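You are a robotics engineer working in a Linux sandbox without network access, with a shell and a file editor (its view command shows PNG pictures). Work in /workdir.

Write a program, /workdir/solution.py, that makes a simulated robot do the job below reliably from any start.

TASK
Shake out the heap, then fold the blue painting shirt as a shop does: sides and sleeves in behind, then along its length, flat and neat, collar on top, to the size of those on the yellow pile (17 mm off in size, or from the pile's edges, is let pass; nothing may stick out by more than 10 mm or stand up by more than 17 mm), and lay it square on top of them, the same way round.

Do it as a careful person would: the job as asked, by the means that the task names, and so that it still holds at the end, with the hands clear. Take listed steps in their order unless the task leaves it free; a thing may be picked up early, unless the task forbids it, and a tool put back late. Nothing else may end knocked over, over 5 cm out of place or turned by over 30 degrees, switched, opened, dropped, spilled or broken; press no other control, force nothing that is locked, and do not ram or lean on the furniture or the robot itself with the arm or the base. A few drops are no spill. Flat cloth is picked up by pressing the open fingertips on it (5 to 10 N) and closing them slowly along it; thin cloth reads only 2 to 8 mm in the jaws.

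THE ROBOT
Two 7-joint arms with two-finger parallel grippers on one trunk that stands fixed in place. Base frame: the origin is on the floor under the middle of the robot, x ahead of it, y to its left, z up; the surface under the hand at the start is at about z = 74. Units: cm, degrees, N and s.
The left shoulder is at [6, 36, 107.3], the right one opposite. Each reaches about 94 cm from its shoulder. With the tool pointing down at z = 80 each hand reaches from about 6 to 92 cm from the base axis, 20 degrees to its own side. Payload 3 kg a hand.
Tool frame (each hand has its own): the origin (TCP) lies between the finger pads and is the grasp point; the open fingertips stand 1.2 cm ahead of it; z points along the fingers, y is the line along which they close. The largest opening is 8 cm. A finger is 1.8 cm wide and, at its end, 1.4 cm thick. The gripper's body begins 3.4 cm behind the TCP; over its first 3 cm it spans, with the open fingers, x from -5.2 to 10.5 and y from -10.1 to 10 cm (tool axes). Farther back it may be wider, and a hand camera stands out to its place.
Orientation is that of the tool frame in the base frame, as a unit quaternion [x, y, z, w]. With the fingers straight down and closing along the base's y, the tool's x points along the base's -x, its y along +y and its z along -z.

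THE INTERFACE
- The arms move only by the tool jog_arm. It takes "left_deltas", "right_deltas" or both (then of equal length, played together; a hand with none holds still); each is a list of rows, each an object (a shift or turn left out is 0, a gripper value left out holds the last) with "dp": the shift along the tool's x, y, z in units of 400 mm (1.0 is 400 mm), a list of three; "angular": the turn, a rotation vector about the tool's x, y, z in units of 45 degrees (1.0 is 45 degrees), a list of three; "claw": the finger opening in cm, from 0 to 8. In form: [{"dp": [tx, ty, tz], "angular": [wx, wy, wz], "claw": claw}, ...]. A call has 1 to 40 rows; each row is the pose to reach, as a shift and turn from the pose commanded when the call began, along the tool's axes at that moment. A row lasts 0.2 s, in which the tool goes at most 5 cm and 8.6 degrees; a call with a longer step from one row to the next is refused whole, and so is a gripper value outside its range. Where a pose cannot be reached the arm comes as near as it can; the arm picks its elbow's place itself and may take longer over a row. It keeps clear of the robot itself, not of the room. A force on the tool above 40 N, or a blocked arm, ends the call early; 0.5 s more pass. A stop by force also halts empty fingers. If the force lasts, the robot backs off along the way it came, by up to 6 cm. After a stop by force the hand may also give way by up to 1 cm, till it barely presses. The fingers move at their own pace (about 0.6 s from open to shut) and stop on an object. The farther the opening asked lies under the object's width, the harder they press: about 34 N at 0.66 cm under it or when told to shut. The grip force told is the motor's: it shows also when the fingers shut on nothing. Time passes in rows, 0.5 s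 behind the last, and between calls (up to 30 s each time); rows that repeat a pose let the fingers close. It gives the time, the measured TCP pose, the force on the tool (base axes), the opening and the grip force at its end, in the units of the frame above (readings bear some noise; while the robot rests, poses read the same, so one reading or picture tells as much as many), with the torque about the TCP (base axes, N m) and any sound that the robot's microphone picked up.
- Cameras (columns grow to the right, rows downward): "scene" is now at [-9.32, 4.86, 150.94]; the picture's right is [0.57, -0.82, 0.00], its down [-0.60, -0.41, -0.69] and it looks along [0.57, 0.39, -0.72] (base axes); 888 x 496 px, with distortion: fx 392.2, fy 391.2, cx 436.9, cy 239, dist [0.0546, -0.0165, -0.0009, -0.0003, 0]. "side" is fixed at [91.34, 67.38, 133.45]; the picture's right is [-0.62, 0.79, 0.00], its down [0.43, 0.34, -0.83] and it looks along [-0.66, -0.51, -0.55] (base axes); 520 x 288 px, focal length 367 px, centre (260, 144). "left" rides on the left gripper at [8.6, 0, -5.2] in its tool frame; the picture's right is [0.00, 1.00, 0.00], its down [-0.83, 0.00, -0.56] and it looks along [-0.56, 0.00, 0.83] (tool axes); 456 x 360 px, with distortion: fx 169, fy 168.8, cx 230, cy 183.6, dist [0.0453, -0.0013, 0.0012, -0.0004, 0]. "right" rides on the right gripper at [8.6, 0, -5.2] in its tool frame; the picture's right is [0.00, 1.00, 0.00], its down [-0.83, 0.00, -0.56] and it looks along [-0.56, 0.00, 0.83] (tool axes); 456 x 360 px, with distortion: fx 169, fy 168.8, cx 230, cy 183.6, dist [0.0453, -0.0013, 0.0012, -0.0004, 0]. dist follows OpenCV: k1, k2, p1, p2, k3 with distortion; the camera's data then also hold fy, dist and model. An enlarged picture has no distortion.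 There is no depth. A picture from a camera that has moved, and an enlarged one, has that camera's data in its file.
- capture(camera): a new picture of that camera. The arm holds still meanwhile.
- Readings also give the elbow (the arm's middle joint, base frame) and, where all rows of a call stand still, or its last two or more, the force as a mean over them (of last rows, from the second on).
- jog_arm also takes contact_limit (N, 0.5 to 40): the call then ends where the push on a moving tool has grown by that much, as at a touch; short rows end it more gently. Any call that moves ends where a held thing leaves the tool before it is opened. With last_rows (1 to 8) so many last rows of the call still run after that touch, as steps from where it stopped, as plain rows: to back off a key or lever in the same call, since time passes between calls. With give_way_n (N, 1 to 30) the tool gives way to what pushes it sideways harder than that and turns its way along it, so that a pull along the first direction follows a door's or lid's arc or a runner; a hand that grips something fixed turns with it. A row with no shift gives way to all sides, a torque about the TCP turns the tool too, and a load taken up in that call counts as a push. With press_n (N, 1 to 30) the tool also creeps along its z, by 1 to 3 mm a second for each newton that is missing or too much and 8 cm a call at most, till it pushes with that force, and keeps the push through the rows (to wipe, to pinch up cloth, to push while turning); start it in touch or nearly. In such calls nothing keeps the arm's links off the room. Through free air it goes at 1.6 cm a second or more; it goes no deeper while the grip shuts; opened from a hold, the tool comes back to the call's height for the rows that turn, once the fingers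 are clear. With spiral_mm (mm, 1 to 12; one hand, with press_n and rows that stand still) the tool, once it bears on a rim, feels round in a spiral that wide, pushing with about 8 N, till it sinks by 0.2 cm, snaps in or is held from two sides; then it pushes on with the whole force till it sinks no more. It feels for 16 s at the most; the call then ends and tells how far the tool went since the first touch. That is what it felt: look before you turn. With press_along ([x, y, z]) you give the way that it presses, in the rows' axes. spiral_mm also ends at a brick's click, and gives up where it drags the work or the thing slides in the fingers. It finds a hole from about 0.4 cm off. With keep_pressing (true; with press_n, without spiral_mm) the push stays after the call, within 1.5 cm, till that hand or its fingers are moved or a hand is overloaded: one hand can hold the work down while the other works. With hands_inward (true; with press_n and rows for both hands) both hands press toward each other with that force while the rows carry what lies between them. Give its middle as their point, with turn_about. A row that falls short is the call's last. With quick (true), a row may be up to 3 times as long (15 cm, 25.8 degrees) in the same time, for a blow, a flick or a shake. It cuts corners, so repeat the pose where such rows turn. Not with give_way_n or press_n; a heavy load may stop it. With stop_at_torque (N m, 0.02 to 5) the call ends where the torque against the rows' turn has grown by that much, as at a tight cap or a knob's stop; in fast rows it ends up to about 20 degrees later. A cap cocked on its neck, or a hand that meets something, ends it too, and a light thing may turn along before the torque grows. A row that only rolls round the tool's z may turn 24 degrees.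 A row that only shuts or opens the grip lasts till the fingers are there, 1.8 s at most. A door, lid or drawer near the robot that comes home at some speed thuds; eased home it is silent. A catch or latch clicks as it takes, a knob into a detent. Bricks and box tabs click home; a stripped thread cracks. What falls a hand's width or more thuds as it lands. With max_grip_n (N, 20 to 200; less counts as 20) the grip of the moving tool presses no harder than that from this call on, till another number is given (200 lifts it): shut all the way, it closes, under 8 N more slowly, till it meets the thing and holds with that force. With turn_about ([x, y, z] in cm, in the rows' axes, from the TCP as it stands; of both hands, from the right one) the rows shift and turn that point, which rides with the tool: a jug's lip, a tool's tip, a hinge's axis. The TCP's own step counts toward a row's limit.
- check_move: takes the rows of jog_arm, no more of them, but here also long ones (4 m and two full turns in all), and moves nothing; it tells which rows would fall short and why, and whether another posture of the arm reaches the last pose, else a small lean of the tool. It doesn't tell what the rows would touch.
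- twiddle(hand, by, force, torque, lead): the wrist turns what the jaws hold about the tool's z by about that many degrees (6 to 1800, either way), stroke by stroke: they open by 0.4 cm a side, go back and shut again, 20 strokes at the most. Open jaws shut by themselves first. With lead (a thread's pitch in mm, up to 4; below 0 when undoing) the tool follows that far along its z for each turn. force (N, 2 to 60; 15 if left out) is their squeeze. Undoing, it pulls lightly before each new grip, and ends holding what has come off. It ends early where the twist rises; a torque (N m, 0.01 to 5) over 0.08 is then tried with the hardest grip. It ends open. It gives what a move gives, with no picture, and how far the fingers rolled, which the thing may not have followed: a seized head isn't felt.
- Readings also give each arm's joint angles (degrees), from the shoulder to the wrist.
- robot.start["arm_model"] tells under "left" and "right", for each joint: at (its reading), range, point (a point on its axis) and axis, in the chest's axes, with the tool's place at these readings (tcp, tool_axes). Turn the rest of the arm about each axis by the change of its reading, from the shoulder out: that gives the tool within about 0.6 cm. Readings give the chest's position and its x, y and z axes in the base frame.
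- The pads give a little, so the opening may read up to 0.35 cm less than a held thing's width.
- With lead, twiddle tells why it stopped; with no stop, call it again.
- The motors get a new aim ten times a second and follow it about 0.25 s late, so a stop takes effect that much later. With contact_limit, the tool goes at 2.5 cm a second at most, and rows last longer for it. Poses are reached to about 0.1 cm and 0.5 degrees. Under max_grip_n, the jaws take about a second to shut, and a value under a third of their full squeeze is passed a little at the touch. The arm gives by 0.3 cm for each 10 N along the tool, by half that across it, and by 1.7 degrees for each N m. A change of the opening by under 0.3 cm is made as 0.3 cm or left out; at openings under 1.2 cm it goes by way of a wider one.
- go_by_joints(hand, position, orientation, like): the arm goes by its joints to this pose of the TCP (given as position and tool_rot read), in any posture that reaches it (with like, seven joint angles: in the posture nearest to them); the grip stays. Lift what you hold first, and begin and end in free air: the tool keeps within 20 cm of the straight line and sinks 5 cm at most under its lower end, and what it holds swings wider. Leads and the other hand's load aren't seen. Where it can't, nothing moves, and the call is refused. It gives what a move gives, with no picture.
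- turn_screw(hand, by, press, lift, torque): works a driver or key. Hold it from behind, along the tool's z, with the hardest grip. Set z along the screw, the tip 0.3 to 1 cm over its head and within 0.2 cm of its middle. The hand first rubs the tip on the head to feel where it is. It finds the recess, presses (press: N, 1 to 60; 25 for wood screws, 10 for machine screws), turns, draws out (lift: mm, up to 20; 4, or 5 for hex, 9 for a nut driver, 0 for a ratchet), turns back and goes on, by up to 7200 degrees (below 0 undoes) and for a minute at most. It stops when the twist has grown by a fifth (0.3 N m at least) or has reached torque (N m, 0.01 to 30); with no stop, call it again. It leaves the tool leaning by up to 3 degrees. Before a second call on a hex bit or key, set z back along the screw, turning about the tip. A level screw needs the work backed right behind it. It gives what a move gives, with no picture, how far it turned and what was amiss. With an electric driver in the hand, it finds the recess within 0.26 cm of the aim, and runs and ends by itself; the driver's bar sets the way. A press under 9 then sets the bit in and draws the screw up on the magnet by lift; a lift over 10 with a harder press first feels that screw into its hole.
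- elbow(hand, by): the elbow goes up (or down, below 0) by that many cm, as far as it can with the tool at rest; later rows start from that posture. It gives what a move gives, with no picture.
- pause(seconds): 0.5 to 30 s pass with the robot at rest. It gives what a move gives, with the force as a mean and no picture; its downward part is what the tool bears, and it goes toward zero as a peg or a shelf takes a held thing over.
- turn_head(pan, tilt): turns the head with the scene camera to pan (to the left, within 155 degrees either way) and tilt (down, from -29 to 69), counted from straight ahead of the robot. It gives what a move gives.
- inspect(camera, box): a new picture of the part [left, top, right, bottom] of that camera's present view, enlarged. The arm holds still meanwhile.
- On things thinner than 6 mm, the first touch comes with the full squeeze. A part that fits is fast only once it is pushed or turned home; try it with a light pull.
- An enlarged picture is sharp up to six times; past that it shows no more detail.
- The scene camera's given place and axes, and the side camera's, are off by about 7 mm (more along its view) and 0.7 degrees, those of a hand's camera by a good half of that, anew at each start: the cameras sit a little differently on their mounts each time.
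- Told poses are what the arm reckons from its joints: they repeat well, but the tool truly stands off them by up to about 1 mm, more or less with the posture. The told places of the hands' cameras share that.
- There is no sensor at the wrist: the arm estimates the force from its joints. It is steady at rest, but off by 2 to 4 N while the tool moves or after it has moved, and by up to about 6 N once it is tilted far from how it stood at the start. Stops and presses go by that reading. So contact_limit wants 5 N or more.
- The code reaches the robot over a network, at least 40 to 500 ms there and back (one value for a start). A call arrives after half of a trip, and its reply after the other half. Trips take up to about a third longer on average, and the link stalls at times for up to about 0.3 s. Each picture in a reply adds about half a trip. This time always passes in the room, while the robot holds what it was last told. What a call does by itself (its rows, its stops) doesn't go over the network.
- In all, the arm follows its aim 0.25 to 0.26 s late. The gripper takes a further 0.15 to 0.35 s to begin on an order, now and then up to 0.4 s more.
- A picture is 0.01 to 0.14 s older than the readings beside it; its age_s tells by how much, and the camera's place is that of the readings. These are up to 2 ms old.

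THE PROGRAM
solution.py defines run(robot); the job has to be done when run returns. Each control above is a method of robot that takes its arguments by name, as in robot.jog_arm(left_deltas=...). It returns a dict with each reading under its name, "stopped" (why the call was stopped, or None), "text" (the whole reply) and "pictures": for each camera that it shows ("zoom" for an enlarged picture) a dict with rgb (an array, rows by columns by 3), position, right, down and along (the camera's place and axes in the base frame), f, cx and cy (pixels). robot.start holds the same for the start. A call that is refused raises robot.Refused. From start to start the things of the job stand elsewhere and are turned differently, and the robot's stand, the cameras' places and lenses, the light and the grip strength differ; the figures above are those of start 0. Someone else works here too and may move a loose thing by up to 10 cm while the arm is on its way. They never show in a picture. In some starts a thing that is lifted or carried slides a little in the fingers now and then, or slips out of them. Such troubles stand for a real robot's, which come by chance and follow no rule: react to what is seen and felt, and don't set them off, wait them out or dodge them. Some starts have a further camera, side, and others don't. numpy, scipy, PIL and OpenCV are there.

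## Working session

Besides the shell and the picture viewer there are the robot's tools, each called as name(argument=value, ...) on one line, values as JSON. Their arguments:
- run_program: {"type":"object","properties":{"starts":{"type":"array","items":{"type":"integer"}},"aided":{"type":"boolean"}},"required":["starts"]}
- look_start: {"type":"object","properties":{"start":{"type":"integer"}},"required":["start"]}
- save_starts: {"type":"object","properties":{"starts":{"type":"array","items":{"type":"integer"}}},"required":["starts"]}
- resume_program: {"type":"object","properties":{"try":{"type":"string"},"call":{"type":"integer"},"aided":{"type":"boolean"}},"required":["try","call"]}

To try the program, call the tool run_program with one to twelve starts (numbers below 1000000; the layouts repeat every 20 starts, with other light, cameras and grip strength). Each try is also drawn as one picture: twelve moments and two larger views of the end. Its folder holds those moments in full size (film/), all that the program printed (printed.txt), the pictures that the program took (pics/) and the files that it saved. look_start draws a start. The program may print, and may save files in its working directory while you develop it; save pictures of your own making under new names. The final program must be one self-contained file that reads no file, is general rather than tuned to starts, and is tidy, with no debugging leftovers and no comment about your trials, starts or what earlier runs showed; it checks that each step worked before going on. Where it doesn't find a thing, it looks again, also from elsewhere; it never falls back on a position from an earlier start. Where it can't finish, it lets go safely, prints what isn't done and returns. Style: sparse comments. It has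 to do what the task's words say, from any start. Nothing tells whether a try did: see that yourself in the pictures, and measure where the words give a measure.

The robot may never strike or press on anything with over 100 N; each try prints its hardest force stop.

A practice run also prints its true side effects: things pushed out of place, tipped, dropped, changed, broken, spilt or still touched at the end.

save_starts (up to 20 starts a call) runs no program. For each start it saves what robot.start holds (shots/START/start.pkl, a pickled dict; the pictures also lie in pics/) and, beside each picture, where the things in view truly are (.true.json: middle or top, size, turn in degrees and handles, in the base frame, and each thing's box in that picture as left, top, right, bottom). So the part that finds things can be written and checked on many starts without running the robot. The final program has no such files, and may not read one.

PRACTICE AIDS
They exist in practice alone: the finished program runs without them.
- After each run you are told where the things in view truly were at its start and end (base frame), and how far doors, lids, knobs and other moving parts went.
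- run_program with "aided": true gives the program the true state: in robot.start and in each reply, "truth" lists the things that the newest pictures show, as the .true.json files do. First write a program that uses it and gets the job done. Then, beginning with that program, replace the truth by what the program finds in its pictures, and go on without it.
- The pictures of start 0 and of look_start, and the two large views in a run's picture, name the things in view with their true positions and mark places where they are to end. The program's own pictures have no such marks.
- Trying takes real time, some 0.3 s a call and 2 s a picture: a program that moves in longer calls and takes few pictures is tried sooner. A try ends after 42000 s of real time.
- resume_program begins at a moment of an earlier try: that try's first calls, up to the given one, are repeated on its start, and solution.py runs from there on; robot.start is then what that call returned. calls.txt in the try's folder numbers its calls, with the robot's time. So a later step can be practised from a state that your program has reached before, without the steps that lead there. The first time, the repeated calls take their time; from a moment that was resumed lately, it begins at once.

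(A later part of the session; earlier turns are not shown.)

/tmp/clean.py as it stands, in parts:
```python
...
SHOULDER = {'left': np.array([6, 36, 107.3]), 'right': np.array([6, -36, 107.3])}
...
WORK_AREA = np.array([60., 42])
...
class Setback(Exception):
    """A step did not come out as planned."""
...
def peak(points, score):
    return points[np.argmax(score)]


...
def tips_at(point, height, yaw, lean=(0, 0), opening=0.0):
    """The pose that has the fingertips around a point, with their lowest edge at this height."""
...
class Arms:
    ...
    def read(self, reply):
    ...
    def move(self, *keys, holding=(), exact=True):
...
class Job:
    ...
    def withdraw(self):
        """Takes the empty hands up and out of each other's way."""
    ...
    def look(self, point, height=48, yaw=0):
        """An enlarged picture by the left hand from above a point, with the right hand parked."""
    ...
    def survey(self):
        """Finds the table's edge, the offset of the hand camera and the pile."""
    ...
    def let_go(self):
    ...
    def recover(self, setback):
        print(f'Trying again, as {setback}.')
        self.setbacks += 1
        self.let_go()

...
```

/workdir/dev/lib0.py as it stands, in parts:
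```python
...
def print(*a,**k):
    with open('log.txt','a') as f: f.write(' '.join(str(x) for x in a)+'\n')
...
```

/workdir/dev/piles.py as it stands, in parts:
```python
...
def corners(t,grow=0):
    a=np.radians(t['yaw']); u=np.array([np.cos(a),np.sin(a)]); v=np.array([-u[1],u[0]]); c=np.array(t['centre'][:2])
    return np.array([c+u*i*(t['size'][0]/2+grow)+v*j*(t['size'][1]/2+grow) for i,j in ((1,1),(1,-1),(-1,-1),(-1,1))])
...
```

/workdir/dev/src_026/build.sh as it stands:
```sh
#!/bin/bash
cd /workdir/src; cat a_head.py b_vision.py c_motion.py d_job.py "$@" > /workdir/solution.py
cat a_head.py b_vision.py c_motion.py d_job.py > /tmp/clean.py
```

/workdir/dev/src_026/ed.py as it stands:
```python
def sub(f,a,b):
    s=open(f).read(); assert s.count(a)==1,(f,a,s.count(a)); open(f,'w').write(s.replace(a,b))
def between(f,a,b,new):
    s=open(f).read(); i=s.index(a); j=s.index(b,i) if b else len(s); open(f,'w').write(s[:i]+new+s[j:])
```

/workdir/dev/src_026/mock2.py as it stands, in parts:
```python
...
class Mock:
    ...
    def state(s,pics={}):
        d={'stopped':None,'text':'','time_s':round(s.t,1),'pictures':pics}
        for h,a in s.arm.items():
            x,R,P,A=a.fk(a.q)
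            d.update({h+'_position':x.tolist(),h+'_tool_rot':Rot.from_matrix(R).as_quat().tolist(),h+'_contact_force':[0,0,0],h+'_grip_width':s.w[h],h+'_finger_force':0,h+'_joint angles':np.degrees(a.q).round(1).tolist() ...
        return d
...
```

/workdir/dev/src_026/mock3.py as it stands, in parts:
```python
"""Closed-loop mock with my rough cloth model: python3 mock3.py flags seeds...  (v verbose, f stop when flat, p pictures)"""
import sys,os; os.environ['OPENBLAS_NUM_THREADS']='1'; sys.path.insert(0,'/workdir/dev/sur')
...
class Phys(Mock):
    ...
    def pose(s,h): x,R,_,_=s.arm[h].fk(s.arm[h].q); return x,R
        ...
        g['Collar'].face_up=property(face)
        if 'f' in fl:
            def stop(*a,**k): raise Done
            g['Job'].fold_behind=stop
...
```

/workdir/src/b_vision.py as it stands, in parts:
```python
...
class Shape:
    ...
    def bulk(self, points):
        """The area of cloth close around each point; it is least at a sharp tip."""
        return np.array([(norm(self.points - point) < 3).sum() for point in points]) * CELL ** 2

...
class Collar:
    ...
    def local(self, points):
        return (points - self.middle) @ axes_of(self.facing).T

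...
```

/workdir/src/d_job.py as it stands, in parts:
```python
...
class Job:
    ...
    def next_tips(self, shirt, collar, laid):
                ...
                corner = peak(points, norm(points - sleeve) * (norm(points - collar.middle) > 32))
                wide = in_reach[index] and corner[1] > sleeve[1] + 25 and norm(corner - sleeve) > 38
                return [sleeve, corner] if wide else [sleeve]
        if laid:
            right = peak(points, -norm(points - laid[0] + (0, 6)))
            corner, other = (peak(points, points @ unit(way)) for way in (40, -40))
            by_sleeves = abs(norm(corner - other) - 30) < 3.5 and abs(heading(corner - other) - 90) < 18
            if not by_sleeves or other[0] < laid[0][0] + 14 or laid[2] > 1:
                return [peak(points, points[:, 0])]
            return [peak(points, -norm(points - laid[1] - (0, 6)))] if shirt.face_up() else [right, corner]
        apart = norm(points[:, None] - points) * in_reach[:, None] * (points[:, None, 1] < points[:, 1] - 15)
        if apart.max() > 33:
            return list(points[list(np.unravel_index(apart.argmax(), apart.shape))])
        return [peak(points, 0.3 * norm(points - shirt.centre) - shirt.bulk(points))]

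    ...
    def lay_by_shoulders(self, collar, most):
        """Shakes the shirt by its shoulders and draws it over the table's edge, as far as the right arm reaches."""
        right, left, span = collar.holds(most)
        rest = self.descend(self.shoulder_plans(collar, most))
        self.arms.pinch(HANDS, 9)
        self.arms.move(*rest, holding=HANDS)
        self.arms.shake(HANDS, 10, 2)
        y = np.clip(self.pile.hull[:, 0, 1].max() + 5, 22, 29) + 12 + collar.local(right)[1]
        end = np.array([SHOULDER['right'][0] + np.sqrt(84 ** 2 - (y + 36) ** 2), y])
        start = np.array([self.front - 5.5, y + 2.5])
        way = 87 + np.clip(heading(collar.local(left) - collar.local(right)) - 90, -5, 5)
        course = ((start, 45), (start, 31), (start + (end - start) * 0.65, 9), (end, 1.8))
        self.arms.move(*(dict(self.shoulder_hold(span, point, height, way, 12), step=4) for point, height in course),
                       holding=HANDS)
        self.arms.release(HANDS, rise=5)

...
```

View /workdir/dev/v.jpg

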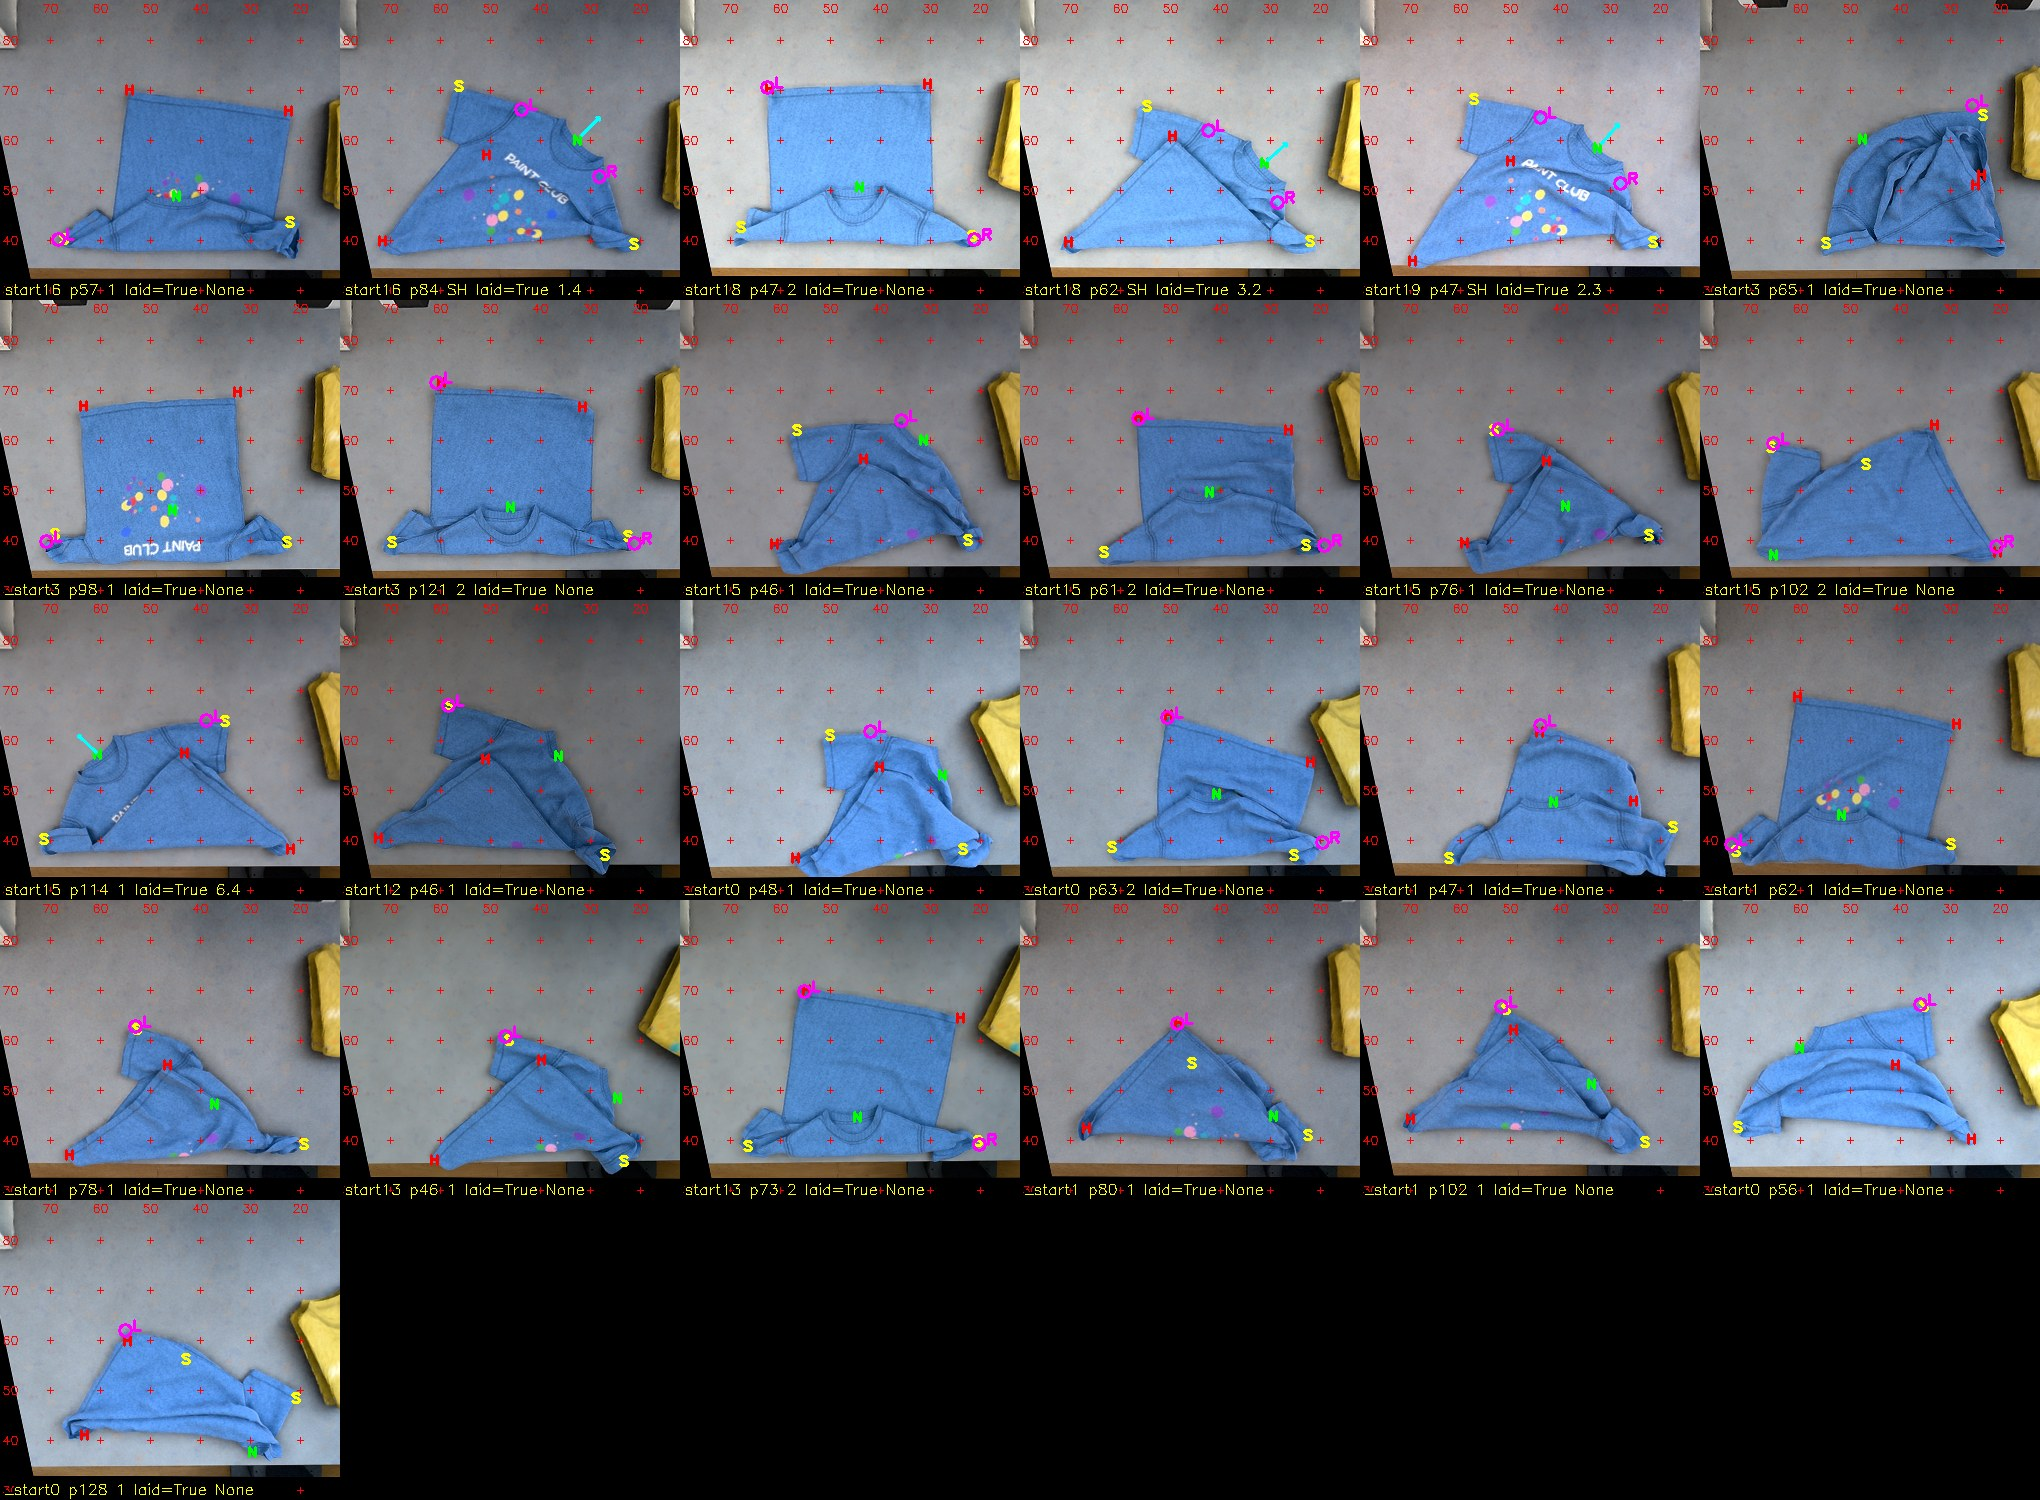

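```bash
cd /workdir/src; python3 - <<'E'
from ed import *
f='d_job.py'
between(f,"        y = np.clip(self.pile.hull","        way = 87 + np.clip","""        y = np.clip(self.pile.hull[:, 0, 1].max() + 4, 22, 28)
        end = np.array([SHOULDER['right'][0] + np.sqrt(83 ** 2 - (y + 36) ** 2), y]) + collar.local(right) + (5, 12)
        start = np.array([self.front - 5.5, end[1] + 2.5])
""")
sub(f,"                return [peak(points, points[:, 0])]\n","                return [peak(points, points[:, 0] - 0.6 * shirt.bulk(points))]\n")
sub('mock3.py',"        if 'f' in fl:\n","        g['Job'].is_creased=lambda j,s,c:m.rng.random()<.5\n        if 'f' in fl:\n")
from v import *
print([round(corners(PL[k])[:,1].max()) for k in range(20)])
E
./build.sh z_dev.py y_all.py; (timeout 400 python3 mock3.py fpw 2 4 13 > /tmp/ma.txt 2>&1 &) ; timeout 400 python3 mock3.py fpw 7 17 20 > /tmp/mb.txt 2>&1; sleep 5; cat /tmp/ma.txt /tmp/mb.txt | cut -c1-500; python3 tf.py x 0 13 17 | grep -v GAP
```

```text
[23, 19, 18, 18, 13, 18, 13, 10, 22, 19, 16, 10, 12, 21, 12, 19, 17, 22, 19, 12]
== seed 2 time 594 |0 l[9,-15] trail |1 l[-8,-43] r[13,-16] spread |2 l[1,-2] trail |3 l[-4,-43] r[1,-1] spread |4 l[15,-41] r[3,-1] spread |5 l[-15,-41] trail |6 l[15,-6] r[-15,-42] spread |7 l[-10,-23] trail |8 l[16,-10] r[-11,-23] spread |9 l[-14,-44] trail |10 l[22,-11] r[-14,-42] spread |11 l[18,-10] trail |12 l[-15,-41] r[17,-8] spread |13 l[-22,-11] trail |14 l[14,-42] r[-22,-11] spread |15 l[22,-11] trail |16 l[-15,-41] r[23,-12] spread |17 l[-11,-4] r[7,-3] lay_by_shoulders |18 l[-11,-4
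    flat / 
== seed 7 time 322 |0 l[1,-32] trail |1 l[6,-27] trail |2 l[-20,-9] r[12,-18] spread |3 lNone |4 l[14,-33] trail |5 l[-23,-13] r[14,-39] spread |6 l[22,-11] trail |7 l[-22,-11] r[23,-12] spread |8 l[-15,-38] r[23,-12] spread |9 l[-11,-4] r[7,-3] lay_by_shoulders |10 l[0,-2] tug |11 |12
    a pinch caught nothing. / flat / 
== seed 17 time 249 |0 l[9,-42] trail |1 l[-5,-1] r[8,-41] spread |2 l[22,-11] trail |3 l[-13,-43] r[23,-12] spread |4 l[-11,-4] rNone |5 l[-11,-4] r[7,-3] lay_by_shoulders |6 l[-11,-4] r[12,-5] lay_by_shoulders |7 lNone |8 l[0,-2] tug |9 |10
    a pinch caught nothing. / a pinch caught nothing. / flat / 
== seed 20 time 187 |0 l[-22,-11] trail |1 l[15,-44] r[-23,-12] spread |2 l[22,-11] trail |3 l[-15,-44] r[22,-12] spread |4 l[-11,-4] r[7,-3] lay_by_shoulders |5 l[0,-2] tug |6 |7
    flat / 
times [322, 249, 187] mean 252.66666666666666
0 ok [36.8 24.2] 0 t 119 checks 4 [ 0.2 -0.6 -0.5  0.3]
     check fold_behind {} gap -3.2
     SHORT fold_second_side/fold_behind/release {'right': (0.5, 0.4, 2, [77.0, 85.0, -18.0, 30.0, -6.0, 53.0, 67.0])}
13 ok [36.8 23. ] 0 t 119 checks 3 [-0.  -0.2 -0.5 -0.2]
17 ok [37.5 21.5] 2 t 118 checks 4 [ 0.2 -0.2 -0.5 -0.2]
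     check fold_behind {} gap -3.3
```

```bash
sleep 45; cat /tmp/ma.txt | cut -c1-900; cd /workdir/src; python3 - <<'E'
exec(open('/tmp/clean.py').read())
from mock2 import Mock
m=Mock(3); j=Job(m); j.survey(); j.let_go(); j.recover(Setback('x')); j.arms.move(j.withdraw()); print('ok')
for held in (['left'],['right'],['left','right']):
    j.arms.move({'left':tips_at(np.array([55.,50]),100,0,opening=0 if 'left' in held else 4),'right':tips_at(np.array([50.,20]),100,55,opening=0 if 'right' in held else 4)})
    for h in ('left','right'): m.w[h]=.4 if h in held else 4
    j.arms.read(m.state()); j.let_go(); print(held,{h:np.round(p).tolist() for h,p in j.arms.pose.items()},m.warn); m.warn=[]; j.look(WORK_AREA)
E
```

```text
== seed 2 time 594 |0 l[9,-15] trail |1 l[-8,-43] r[13,-16] spread |2 l[1,-2] trail |3 l[-4,-43] r[1,-1] spread |4 l[15,-41] r[3,-1] spread |5 l[-15,-41] trail |6 l[15,-6] r[-15,-42] spread |7 l[-10,-23] trail |8 l[16,-10] r[-11,-23] spread |9 l[-14,-44] trail |10 l[22,-11] r[-14,-42] spread |11 l[18,-10] trail |12 l[-15,-41] r[17,-8] spread |13 l[-22,-11] trail |14 l[14,-42] r[-22,-11] spread |15 l[22,-11] trail |16 l[-15,-41] r[23,-12] spread |17 l[-11,-4] r[7,-3] lay_by_shoulders |18 l[-11,-4] r[10,-4] lay_by_shoulders |19 l[0,-1] tug |20 |21
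    flat / 
== seed 4 time 244 |0 l[2,-12] trail |1 l[-15,-41] trail |2 l[22,-11] r[-14,-43] spread |3 l[21,-10] trail |4 l[-11,-43] r[20,-12] spread |5 l[-11,-4] r[7,-3] lay_by_shoulders |6 l[-11,-4] r[10,-4] lay_by_shoulders |7 l[0,-2] tug |8 |9
    flat / 
Trying again, as x.
ok
['left'] {'left': [52.0, 45.0, 91.0, 0.0, 0.0, 0.0, 4.0], 'right': [60.0, -28.0, 100.0, 20.0, 0.0, 0.0, 8.0]} []
['right'] {'left': [55.0, 66.0, 105.0, -0.0, 0.0, 0.0, 8.0], 'right': [52.0, 27.0, 91.0, 55.0, 0.0, 0.0, 4.0]} []
['left', 'right'] {'left': [57.0, 57.0, 91.0, 0.0, 0.0, 0.0, 4.0], 'right': [52.0, 27.0, 91.0, 55.0, 0.0, 0.0, 4.0]} []
```

View /workdir/dev/m7.jpg

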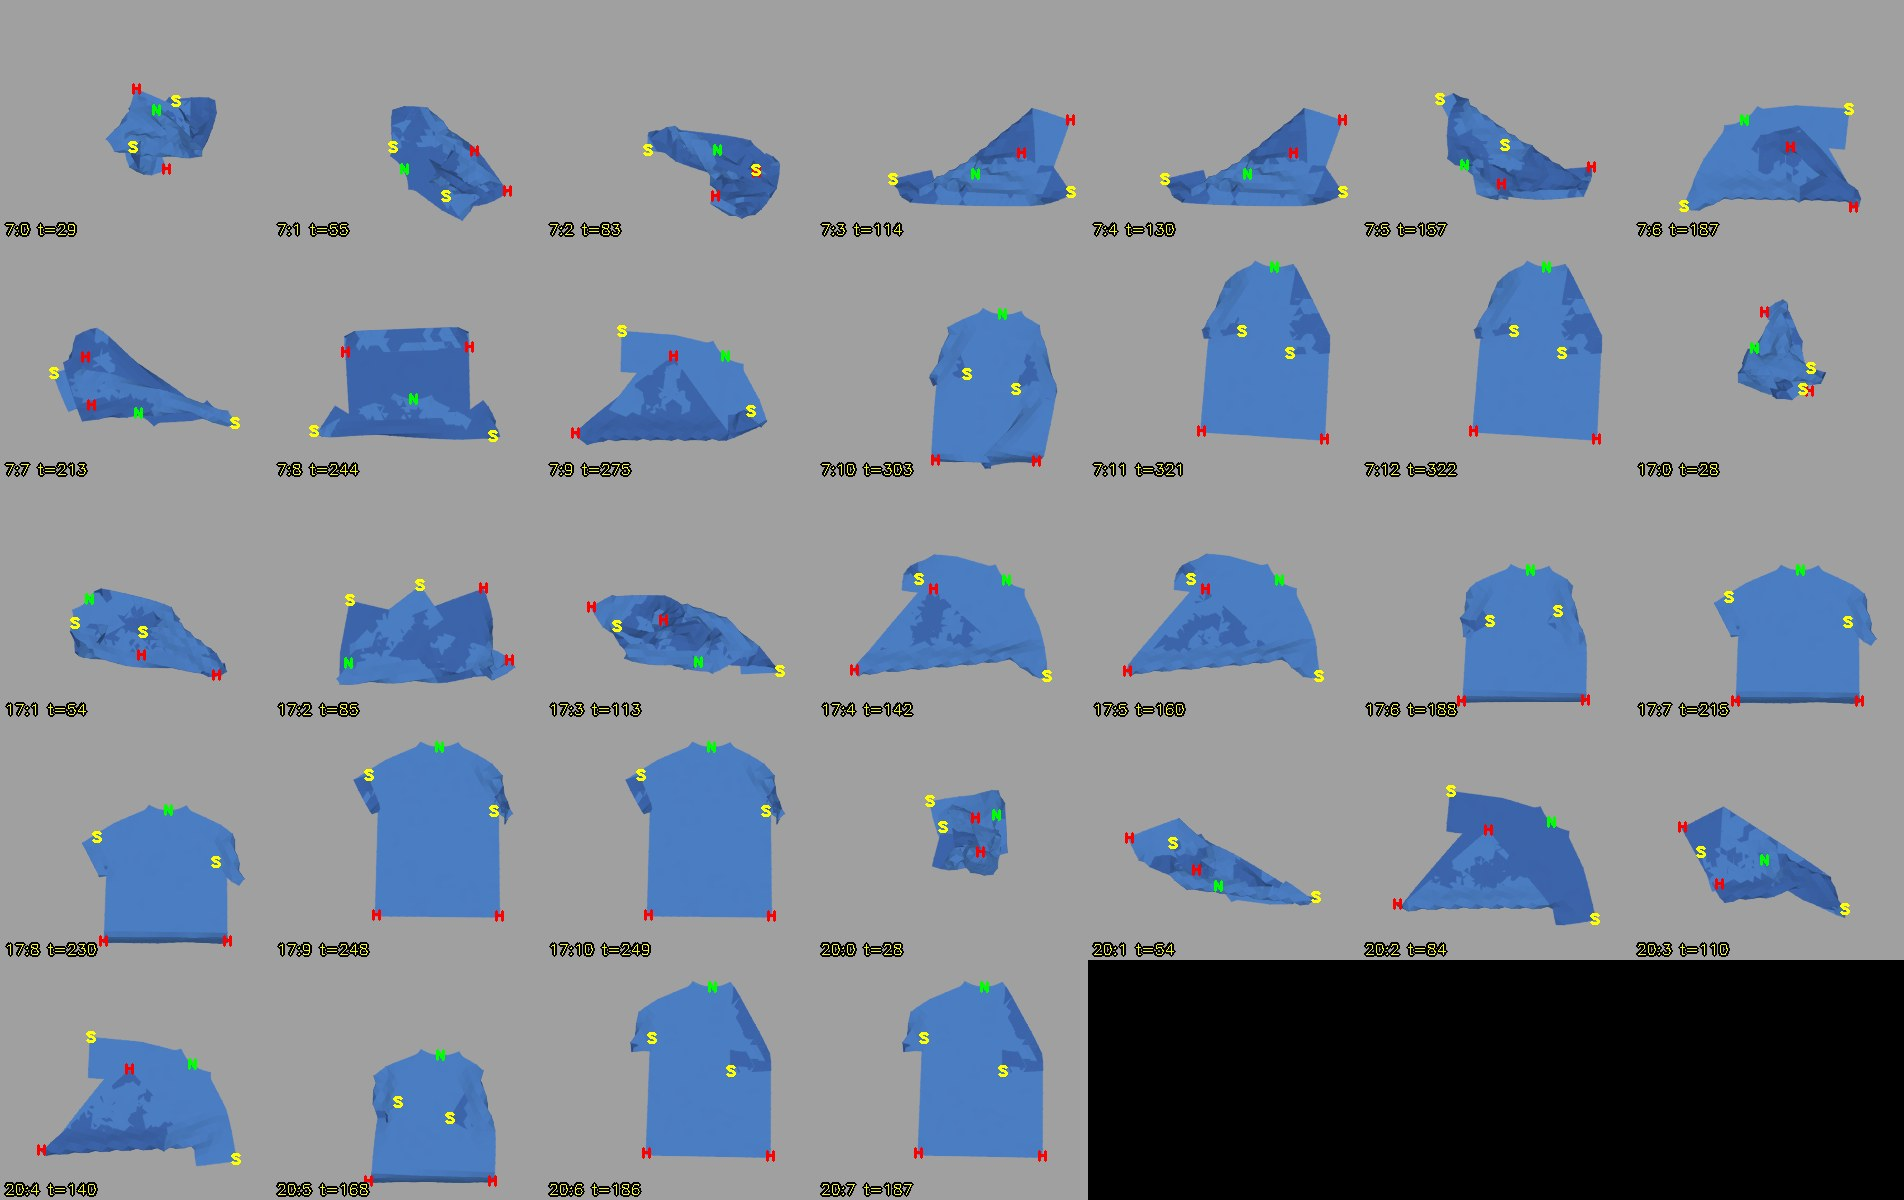

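```bash
cd /workdir/src; ls -la; wc -l *.py; cat build.sh; cat a_head.py b_vision.py
```

```text
total 184
drwxr-xr-x 2 agent agent  4096 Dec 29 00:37 .
drwxr-xr-x 8 agent agent  4096 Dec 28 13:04 ..
-rw-r--r-- 1 agent agent  1874 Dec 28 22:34 a_head.py
-rw-r--r-- 1 agent agent 11232 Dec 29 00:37 b_vision.py
-rwxr-xr-x 1 agent agent   167 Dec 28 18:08 build.sh
-rw-r--r-- 1 agent agent  8041 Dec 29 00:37 c_motion.py
-rw-r--r-- 1 agent agent 30860 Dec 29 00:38 d_job.py
-rw-r--r-- 1 agent agent   239 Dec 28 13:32 ed.py
-rw-r--r-- 1 agent agent   977 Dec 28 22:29 faces.py
-rw-r--r-- 1 agent agent  1277 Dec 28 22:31 faces2.py
-rw-r--r-- 1 agent agent   703 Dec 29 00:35 fin.py
-rw-r--r-- 1 agent agent  9117 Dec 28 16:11 mock2.py
-rw-r--r-- 1 agent agent  6832 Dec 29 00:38 mock3.py
-rw-r--r-- 1 agent agent  2405 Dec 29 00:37 pol.py
-rw-r--r-- 1 agent agent  1273 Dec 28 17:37 seq.py
-rw-r--r-- 1 agent agent  1033 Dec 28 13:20 t1.py
-rw-r--r-- 1 agent agent   765 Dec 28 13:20 t2.py
-rw-r--r-- 1 agent agent   187 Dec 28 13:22 t3.py
-rw-r--r-- 1 agent agent   188 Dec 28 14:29 t4.py
-rw-r--r-- 1 agent agent   838 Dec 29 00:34 t5.py
-rw-r--r-- 1 agent agent  1384 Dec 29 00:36 t6.py
-rw-r--r-- 1 agent agent   813 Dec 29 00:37 t7.py
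-rw-r--r-- 1 agent agent   472 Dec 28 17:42 tc.py
-rw-r--r-- 1 agent agent   898 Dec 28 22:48 tf.py
-rw-r--r-- 1 agent agent  1234 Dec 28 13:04 tv.py
-rw-r--r-- 1 agent agent  1819 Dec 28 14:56 v.py
-rw-r--r-- 1 agent agent  1493 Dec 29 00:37 y_all.py
-rw-r--r-- 1 agent agent   711 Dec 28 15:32 y_back.py
-rw-r--r-- 1 agent agent   806 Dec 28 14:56 y_pat.py
-rw-r--r-- 1 agent agent  1352 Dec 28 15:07 y_pin.py
-rw-r--r-- 1 agent agent   384 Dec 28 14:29 y_place.py
-rw-r--r-- 1 agent agent  1684 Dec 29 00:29 y_t.py
-rw-r--r-- 1 agent agent  3515 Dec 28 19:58 z_dev.py
   63 a_head.py
  230 b_vision.py
  179 c_motion.py
  561 d_job.py
    4 ed.py
   22 faces.py
   18 faces2.py
   13 fin.py
  127 mock2.py
   97 mock3.py
   37 pol.py
   24 seq.py
   15 t1.py
   15 t2.py
    3 t3.py
    3 t4.py
   12 t5.py
   18 t6.py
    8 t7.py
    8 tc.py
   14 tf.py
   19 tv.py
   30 v.py
   50 y_all.py
   22 y_back.py
   21 y_pat.py
   27 y_pin.py
   12 y_place.py
   33 y_t.py
   82 z_dev.py
 1767 total
#!/bin/bash
cd /workdir/src; cat a_head.py b_vision.py c_motion.py d_job.py "$@" > /workdir/solution.py
cat a_head.py b_vision.py c_motion.py d_job.py > /tmp/clean.py
"""Shakes out the blue shirt, folds it like the yellow ones and lays it on their pile.

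Lengths are in cm and angles in degrees, in the base frame. A hand's pose is the array
[x, y, z, yaw, lean_x, lean_y, opening]: at yaw 0 the fingers close along y and the camera is
toward -x; the lean points where the fingers point, and its length is their tilt.
"""
from contextlib import suppress
from functools import cached_property
from itertools import product

import cv2
import numpy as np
from scipy import ndimage as ndi
from scipy.spatial.transform import Rotation

TABLE = 74.0
TIME_LIMIT = 1100
HANDS = ('left', 'right')
SHOULDER = {'left': np.array([6, 36, 107.3]), 'right': np.array([6, -36, 107.3])}
DOWN = Rotation.from_quat([0, 1, 0, 0])
HAND_CAMERA = np.array([8.6, 0, -5.2])
HAND_HULL = np.array([[10.4, 2, -3.9], [10.4, -2, -3.9], [3, 10, -3.7], [3, -10, -3.7],
                      [-3, 10, -3.7], [-3, -10, -3.7], [-5.2, 0, -3.4]])
ELBOW_UP = [0, 0, 0, 120, 0, 60, 0]
PARK = np.array([60., -28, 100, 20, 0, 0, 8])
WORK_AREA = np.array([60., 42])
SPREAD = 2.2  # by this much the folded strip widens when it is lifted and laid again
CELL = 0.2
GRID = np.stack(np.meshgrid(np.arange(24, 104, CELL), np.arange(-24, 92, CELL), indexing='ij'), -1)


class Setback(Exception):
    """A step did not come out as planned."""


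class Miss(Setback):
    """A pinch caught nothing."""


def unit(angle):
    return np.array([np.cos(np.radians(angle)), np.sin(np.radians(angle))])


def axes_of(angle):
    return np.array([unit(angle), unit(angle + 90)])


def heading(vector):
    return np.degrees(np.arctan2(vector[1], vector[0]))


def near(angle, middle, period=360):
    return (angle - middle + period / 2) % period - period / 2 + middle


def norm(vector):
    return np.linalg.norm(vector, axis=-1)


def peak(points, score):
    return points[np.argmax(score)]


# ---------------------------------------------------------------- seeing

def project(picture, points):
    offset = points - np.asarray(picture['position'])
    depth = offset @ picture['along']
    x, y = (offset @ picture[axis] / np.maximum(depth, 1e-3) for axis in ('right', 'down'))
    k1, k2, p1, p2, k3 = picture.get('dist', np.zeros(5))
    r2 = np.minimum(x * x + y * y, 4)
    gain = 1 + r2 * (k1 + r2 * (k2 + r2 * k3))
    x, y = (x * gain + 2 * p1 * x * y + p2 * (r2 + 2 * x * x),
            y * gain + 2 * p2 * x * y + p1 * (r2 + 2 * y * y))
    pixels = np.stack([picture['f'] * x + picture['cx'],
                       picture.get('fy', picture['f']) * y + picture['cy']], -1)
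    return np.where(depth[..., None] > 0, pixels, -9).astype(np.float32)


def from_above(picture, height, grid=GRID):
    """Log colours of a level plane, and where the picture shows it."""
    pixels = project(picture, np.dstack([grid, np.full(grid.shape[:2], height)]))
    seen = ((pixels >= 0) & (pixels <= np.array(picture['rgb'].shape[1::-1]) - 1)).all(-1)
    rgb = cv2.GaussianBlur(picture['rgb'], (0, 0), 0.7)
    rgb = cv2.remap(rgb, pixels, None, cv2.INTER_LINEAR, borderMode=cv2.BORDER_REPLICATE)
    return np.log(rgb.astype(np.float32) + 8), seen


def balanced(colours, where):
    """Log colours relative to the grey of the table."""
    grey = where & (np.ptp(colours, axis=-1) < 0.3)
    return colours - np.median(colours[grey if grey.any() else where], axis=0)


def patches(mask):
    labels, count = ndi.label(mask)
    sizes = np.bincount(labels.ravel(), minlength=count + 1)
    sizes[0] = 0
    return labels, sizes


def count_spots(cloth):
    return int((patches(ndi.binary_fill_holes(cloth) & ~cloth)[1] >= 4).sum())


def find_table_front(picture):
    colours, seen = from_above(picture, TABLE)
    other = norm(balanced(colours, seen & (GRID[..., 0] > 45))) > 0.35
    beyond = ((other & seen).sum(1) > 0.7 * seen.sum(1)) & (GRID[:, 0, 0] < 45)
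    if not beyond.any():
        raise Setback('the front edge of the table is not in view')
    return GRID[beyond, 0, 0].max()


def find_cloth(picture, colour, front, height=TABLE + 0.3):
    """The largest blue or yellow cloth on the table, or None."""
    colours, seen = from_above(picture, height)
    on_table = seen & (GRID[..., 0] > front + 0.5)
    if not on_table.any():
        return None
    colours = balanced(colours, on_table)
    red, green, blue = np.moveaxis(colours, -1, 0)
    if colour == 'blue':
        plain = seen & (blue - red > 0.38) & (blue > green) & (blue > np.where(on_table, -1.7, -0.6))
    else:
        plain = on_table & (red - blue > 0.42) & (red - green < 0.3) & (red > -0.9)
    labels, sizes = patches(ndi.binary_opening(plain, iterations=2))
    if sizes.max() * CELL ** 2 < 60:
        return None
    body = labels == sizes.argmax()
    # Printed spots on the rim belong to the cloth.
    labels, sizes = patches(on_table & ~plain & (np.ptp(colours, axis=-1) > 0.25) & (colours.max(-1) > -0.5))
    spots = (sizes * CELL ** 2 < 9)[labels] & (labels > 0)
    whole = ndi.binary_closing(body | spots | plain & ndi.binary_dilation(body, iterations=3))
    whole = ndi.binary_fill_holes(ndi.binary_propagation(body, mask=ndi.binary_opening(whole) | body))
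    return Shape(picture, whole, whole & plain, seen)


class Shape:
    """A cloth seen from above; its outline runs counter-clockwise in even steps."""
    STEP = 0.25

    def __init__(self, picture, mask, plain, seen):
        self.picture, self.mask, self.plain = picture, mask, plain
        self.points = GRID[mask]
        self.centre = self.points.mean(0)
        self.cut_off = (ndi.binary_dilation(mask, iterations=2) & ~seen & (GRID[..., 0] > 36)).any()
        contour = max(cv2.findContours(mask.astype(np.uint8), cv2.RETR_EXTERNAL, cv2.CHAIN_APPROX_NONE)[0], key=len)
        line = ndi.gaussian_filter1d(GRID[contour[:, 0, 1], contour[:, 0, 0]], 1, axis=0, mode='wrap')
        if cv2.contourArea(line.astype(np.float32), True) < 0:
            line = line[::-1]
        line = np.vstack([line, line[:1]])
        run = np.r_[0, np.cumsum(norm(np.diff(line, axis=0)))]
        line = np.stack([np.interp(np.arange(0, run[-1], self.STEP), run, c) for c in line.T], -1)
        tangent = np.roll(line, -3, 0) - np.roll(line, 3, 0)
        self.normal = tangent[:, ::-1] * [1, -1] / np.maximum(norm(tangent), 1e-6)[:, None]
        self.outline = line + self.normal * CELL / 2

    def covers(self, points):
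        cells = np.round((points - GRID[0, 0]) / CELL).astype(int)
        cells = np.clip(cells, 0, np.array(self.mask.shape) - 1)
        return self.mask[cells[..., 0], cells[..., 1]]

    def rim(self, inside, way):
        """Where a line from a point of the cloth leaves it for good."""
        line = inside + np.arange(0, 40, 0.1)[:, None] * way
        hits = np.nonzero(self.covers(line))[0]
        if not len(hits):
            raise Setback('the shirt does not lie as expected')
        return line[hits[-1]]

    def farthest(self, way):
        return peak(self.outline, self.outline @ way)

    def bulk(self, points):
        """The area of cloth close around each point; it is least at a sharp tip."""
        return np.array([(norm(self.points - point) < 3).sum() for point in points]) * CELL ** 2

    def face_up(self):
        return count_spots(self.plain) >= 4

    def creases(self):
        """The places that are shaded by a crease or a seam."""
        light = from_above(self.picture, TABLE + 0.3)[0].mean(-1)
        inner = ndi.binary_erosion(self.plain, iterations=2).astype(float)
        wide, close = (ndi.gaussian_filter(light * inner, size) / (ndi.gaussian_filter(inner, size) + 1e-3)
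                       for size in (8, 1.5))
        return GRID[inner * (wide - close) > 0.1]

    def side(self, facing):
        """The straight side that faces about this way: a point on it and the way it truly faces."""
        for _ in range(2):
            out = unit(facing)
            points = self.outline[(self.normal @ out > 0.92) & ((self.outline - self.centre) @ out > 0)]
            if len(points) < 20:
                raise Setback('the cloth has no straight side')
            line = cv2.fitLine(points.astype(np.float32), cv2.DIST_HUBER, 0.2, 0.01, 0.01).ravel()
            facing = near(heading(line) + 90, facing, 180)
        return line[2:].astype(float), facing


class Collar:
    """Two points of an outline taken as the corners of the collar, with the shoulders beside them."""

    def __init__(self, shape, first, last):
        self.picture = shape.picture
        line = np.roll(shape.outline, -first, 0)
        count = (last - first) % len(line)
        a, b = line[0], line[count]
        width = norm(b - a)
        self.middle, self.facing = (a + b) / 2, heading(b - a) - 90
        up, across = unit(self.facing), unit(self.facing + 90)
        depth = (a - line[:count + 1]) @ up
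        bow = np.sin(np.linspace(0, np.pi, count + 1)) ** 0.7
        dip = depth @ bow / (bow @ bow)
        self.back = self.middle - up * dip
        self.misfit = ((width - 9.6) / 1.1) ** 2 + ((dip - 1.3) / 0.5) ** 2 + np.mean((depth - dip * bow) ** 2) / 0.03
        behind = self.middle - np.array([[4, 0], [8, 0], [8, 5], [8, -5], [12, 0]]) @ [up, across]
        self.misfit += 10 * (~shape.covers(behind)).sum()
        self.width, self.shoulders = width, []
        for flank, out in ((line[:-45:-1], -across), (line[count:count + 44], across)):
            end = 14
            while end < 34 and self.bulge(flank[5:end + 3]) < 0.6:
                end += 1
            way = (flank[end] - flank[5]) / norm(flank[end] - flank[5])
            slope = heading([way @ out, -way @ up])
            step = (self.middle - flank[8]) @ up
            self.misfit += ((slope - 24) / 14) ** 2 + ((step - 1.4) / 0.7) ** 2
            self.shoulders.append(flank[:end] - 1.2 * (up * (way @ out) - out * (way @ up)))

    def holds(self, most):
        """A point inside each shoulder seam, the right one at most this far out, and their distance when taut."""
        right, left = self.shoulders[0][:int(most / Shape.STEP)], self.shoulders[1]
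        return right[-1], left[-1], self.width - 0.8 + 0.87 * (norm(right[-1] - right[0]) + norm(left[-1] - left[0]))

    @cached_property
    def face_up(self):
        """Whether the deep seam of the front neckline shows, as a dark line that can be followed round."""
        turn, out = np.meshgrid(np.radians(np.linspace(-72, 72, 40)), np.arange(-1.6, 1.6, 0.08), indexing='ij')
        local = np.dstack([-1.7 - (4.6 + out) * np.cos(turn), (5.4 + out) * np.sin(turn)])
        colours, _ = from_above(self.picture, TABLE + 0.4, self.middle + local @ axes_of(self.facing))
        light = ndi.gaussian_filter(colours.mean(-1), (1, 0.5))
        dark = np.clip((np.minimum(light[:, :-10], light[:, 10:]) - light[:, 5:-5]) / 0.08, 0, 1)
        trail = np.zeros(dark.shape[1])
        for row in dark:
            trail = ndi.maximum_filter1d(trail, 3) + row
        return trail.max() / len(dark) > 0.46

    def local(self, points):
        return (points - self.middle) @ axes_of(self.facing).T

    @staticmethod
    def bulge(line):
        return np.abs((line - line[0]) @ unit(heading(line[-1] - line[0]) + 90)).max()


def find_collar(shape, misfit):
    """The outline's best collar, or None; one that shows the neckline may fit less well."""
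    before, after = np.roll(shape.normal, 3, 0), np.roll(shape.normal, -3, 0)
    bend = np.arctan2(before[:, 0] * after[:, 1] - before[:, 1] * after[:, 0], (before * after).sum(1))
    corners = np.nonzero((bend > 0.35) & (bend == ndi.maximum_filter1d(bend, 9, mode='wrap')))[0]
    collars = [Collar(shape, first, last) for first, last in product(corners, corners)
               if 7.5 < (last - first) % len(bend) * shape.STEP < 14]
    found = [(collar.misfit - 6 * collar.face_up, collar) for collar in collars
             if collar.misfit < misfit + 2 and (collar.misfit < misfit or collar.face_up)]
    return min(found, key=lambda option: option[0])[1] if found else None


class Pile:
    """The top yellow shirt; `facing` points from its fold to its collar."""

    def __init__(self, shape, top):
        self.top = top
        self.hull = cv2.convexHull(shape.outline.astype(np.float32))
        _, (a, b), angle = cv2.minAreaRect(self.hull)
        facing = angle if a > b else angle + 90
        facing = (shape.side(facing - 90)[1] + shape.side(facing + 90)[1]) / 2
        printed = GRID[ndi.binary_erosion(shape.mask, iterations=3) & ~shape.plain]
        if len(printed) and (printed.mean(0) - shape.centre) @ unit(facing) > 0:
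            facing += 180
        self.facing = near(facing, 0)
        axes = axes_of(self.facing)
        local = shape.outline @ axes.T
        self.length, self.width = np.ptp(local, axis=0)
        self.centre = np.array([(local[:, 0].min() + local[:, 0].max()) / 2, shape.centre @ axes[1]]) @ axes

    def at(self, along, across):
        return self.centre + along * unit(self.facing) + across * unit(self.facing + 90)

    def distance(self, point):
        return -cv2.pointPolygonTest(self.hull, (float(point[0]), float(point[1])), True)
```

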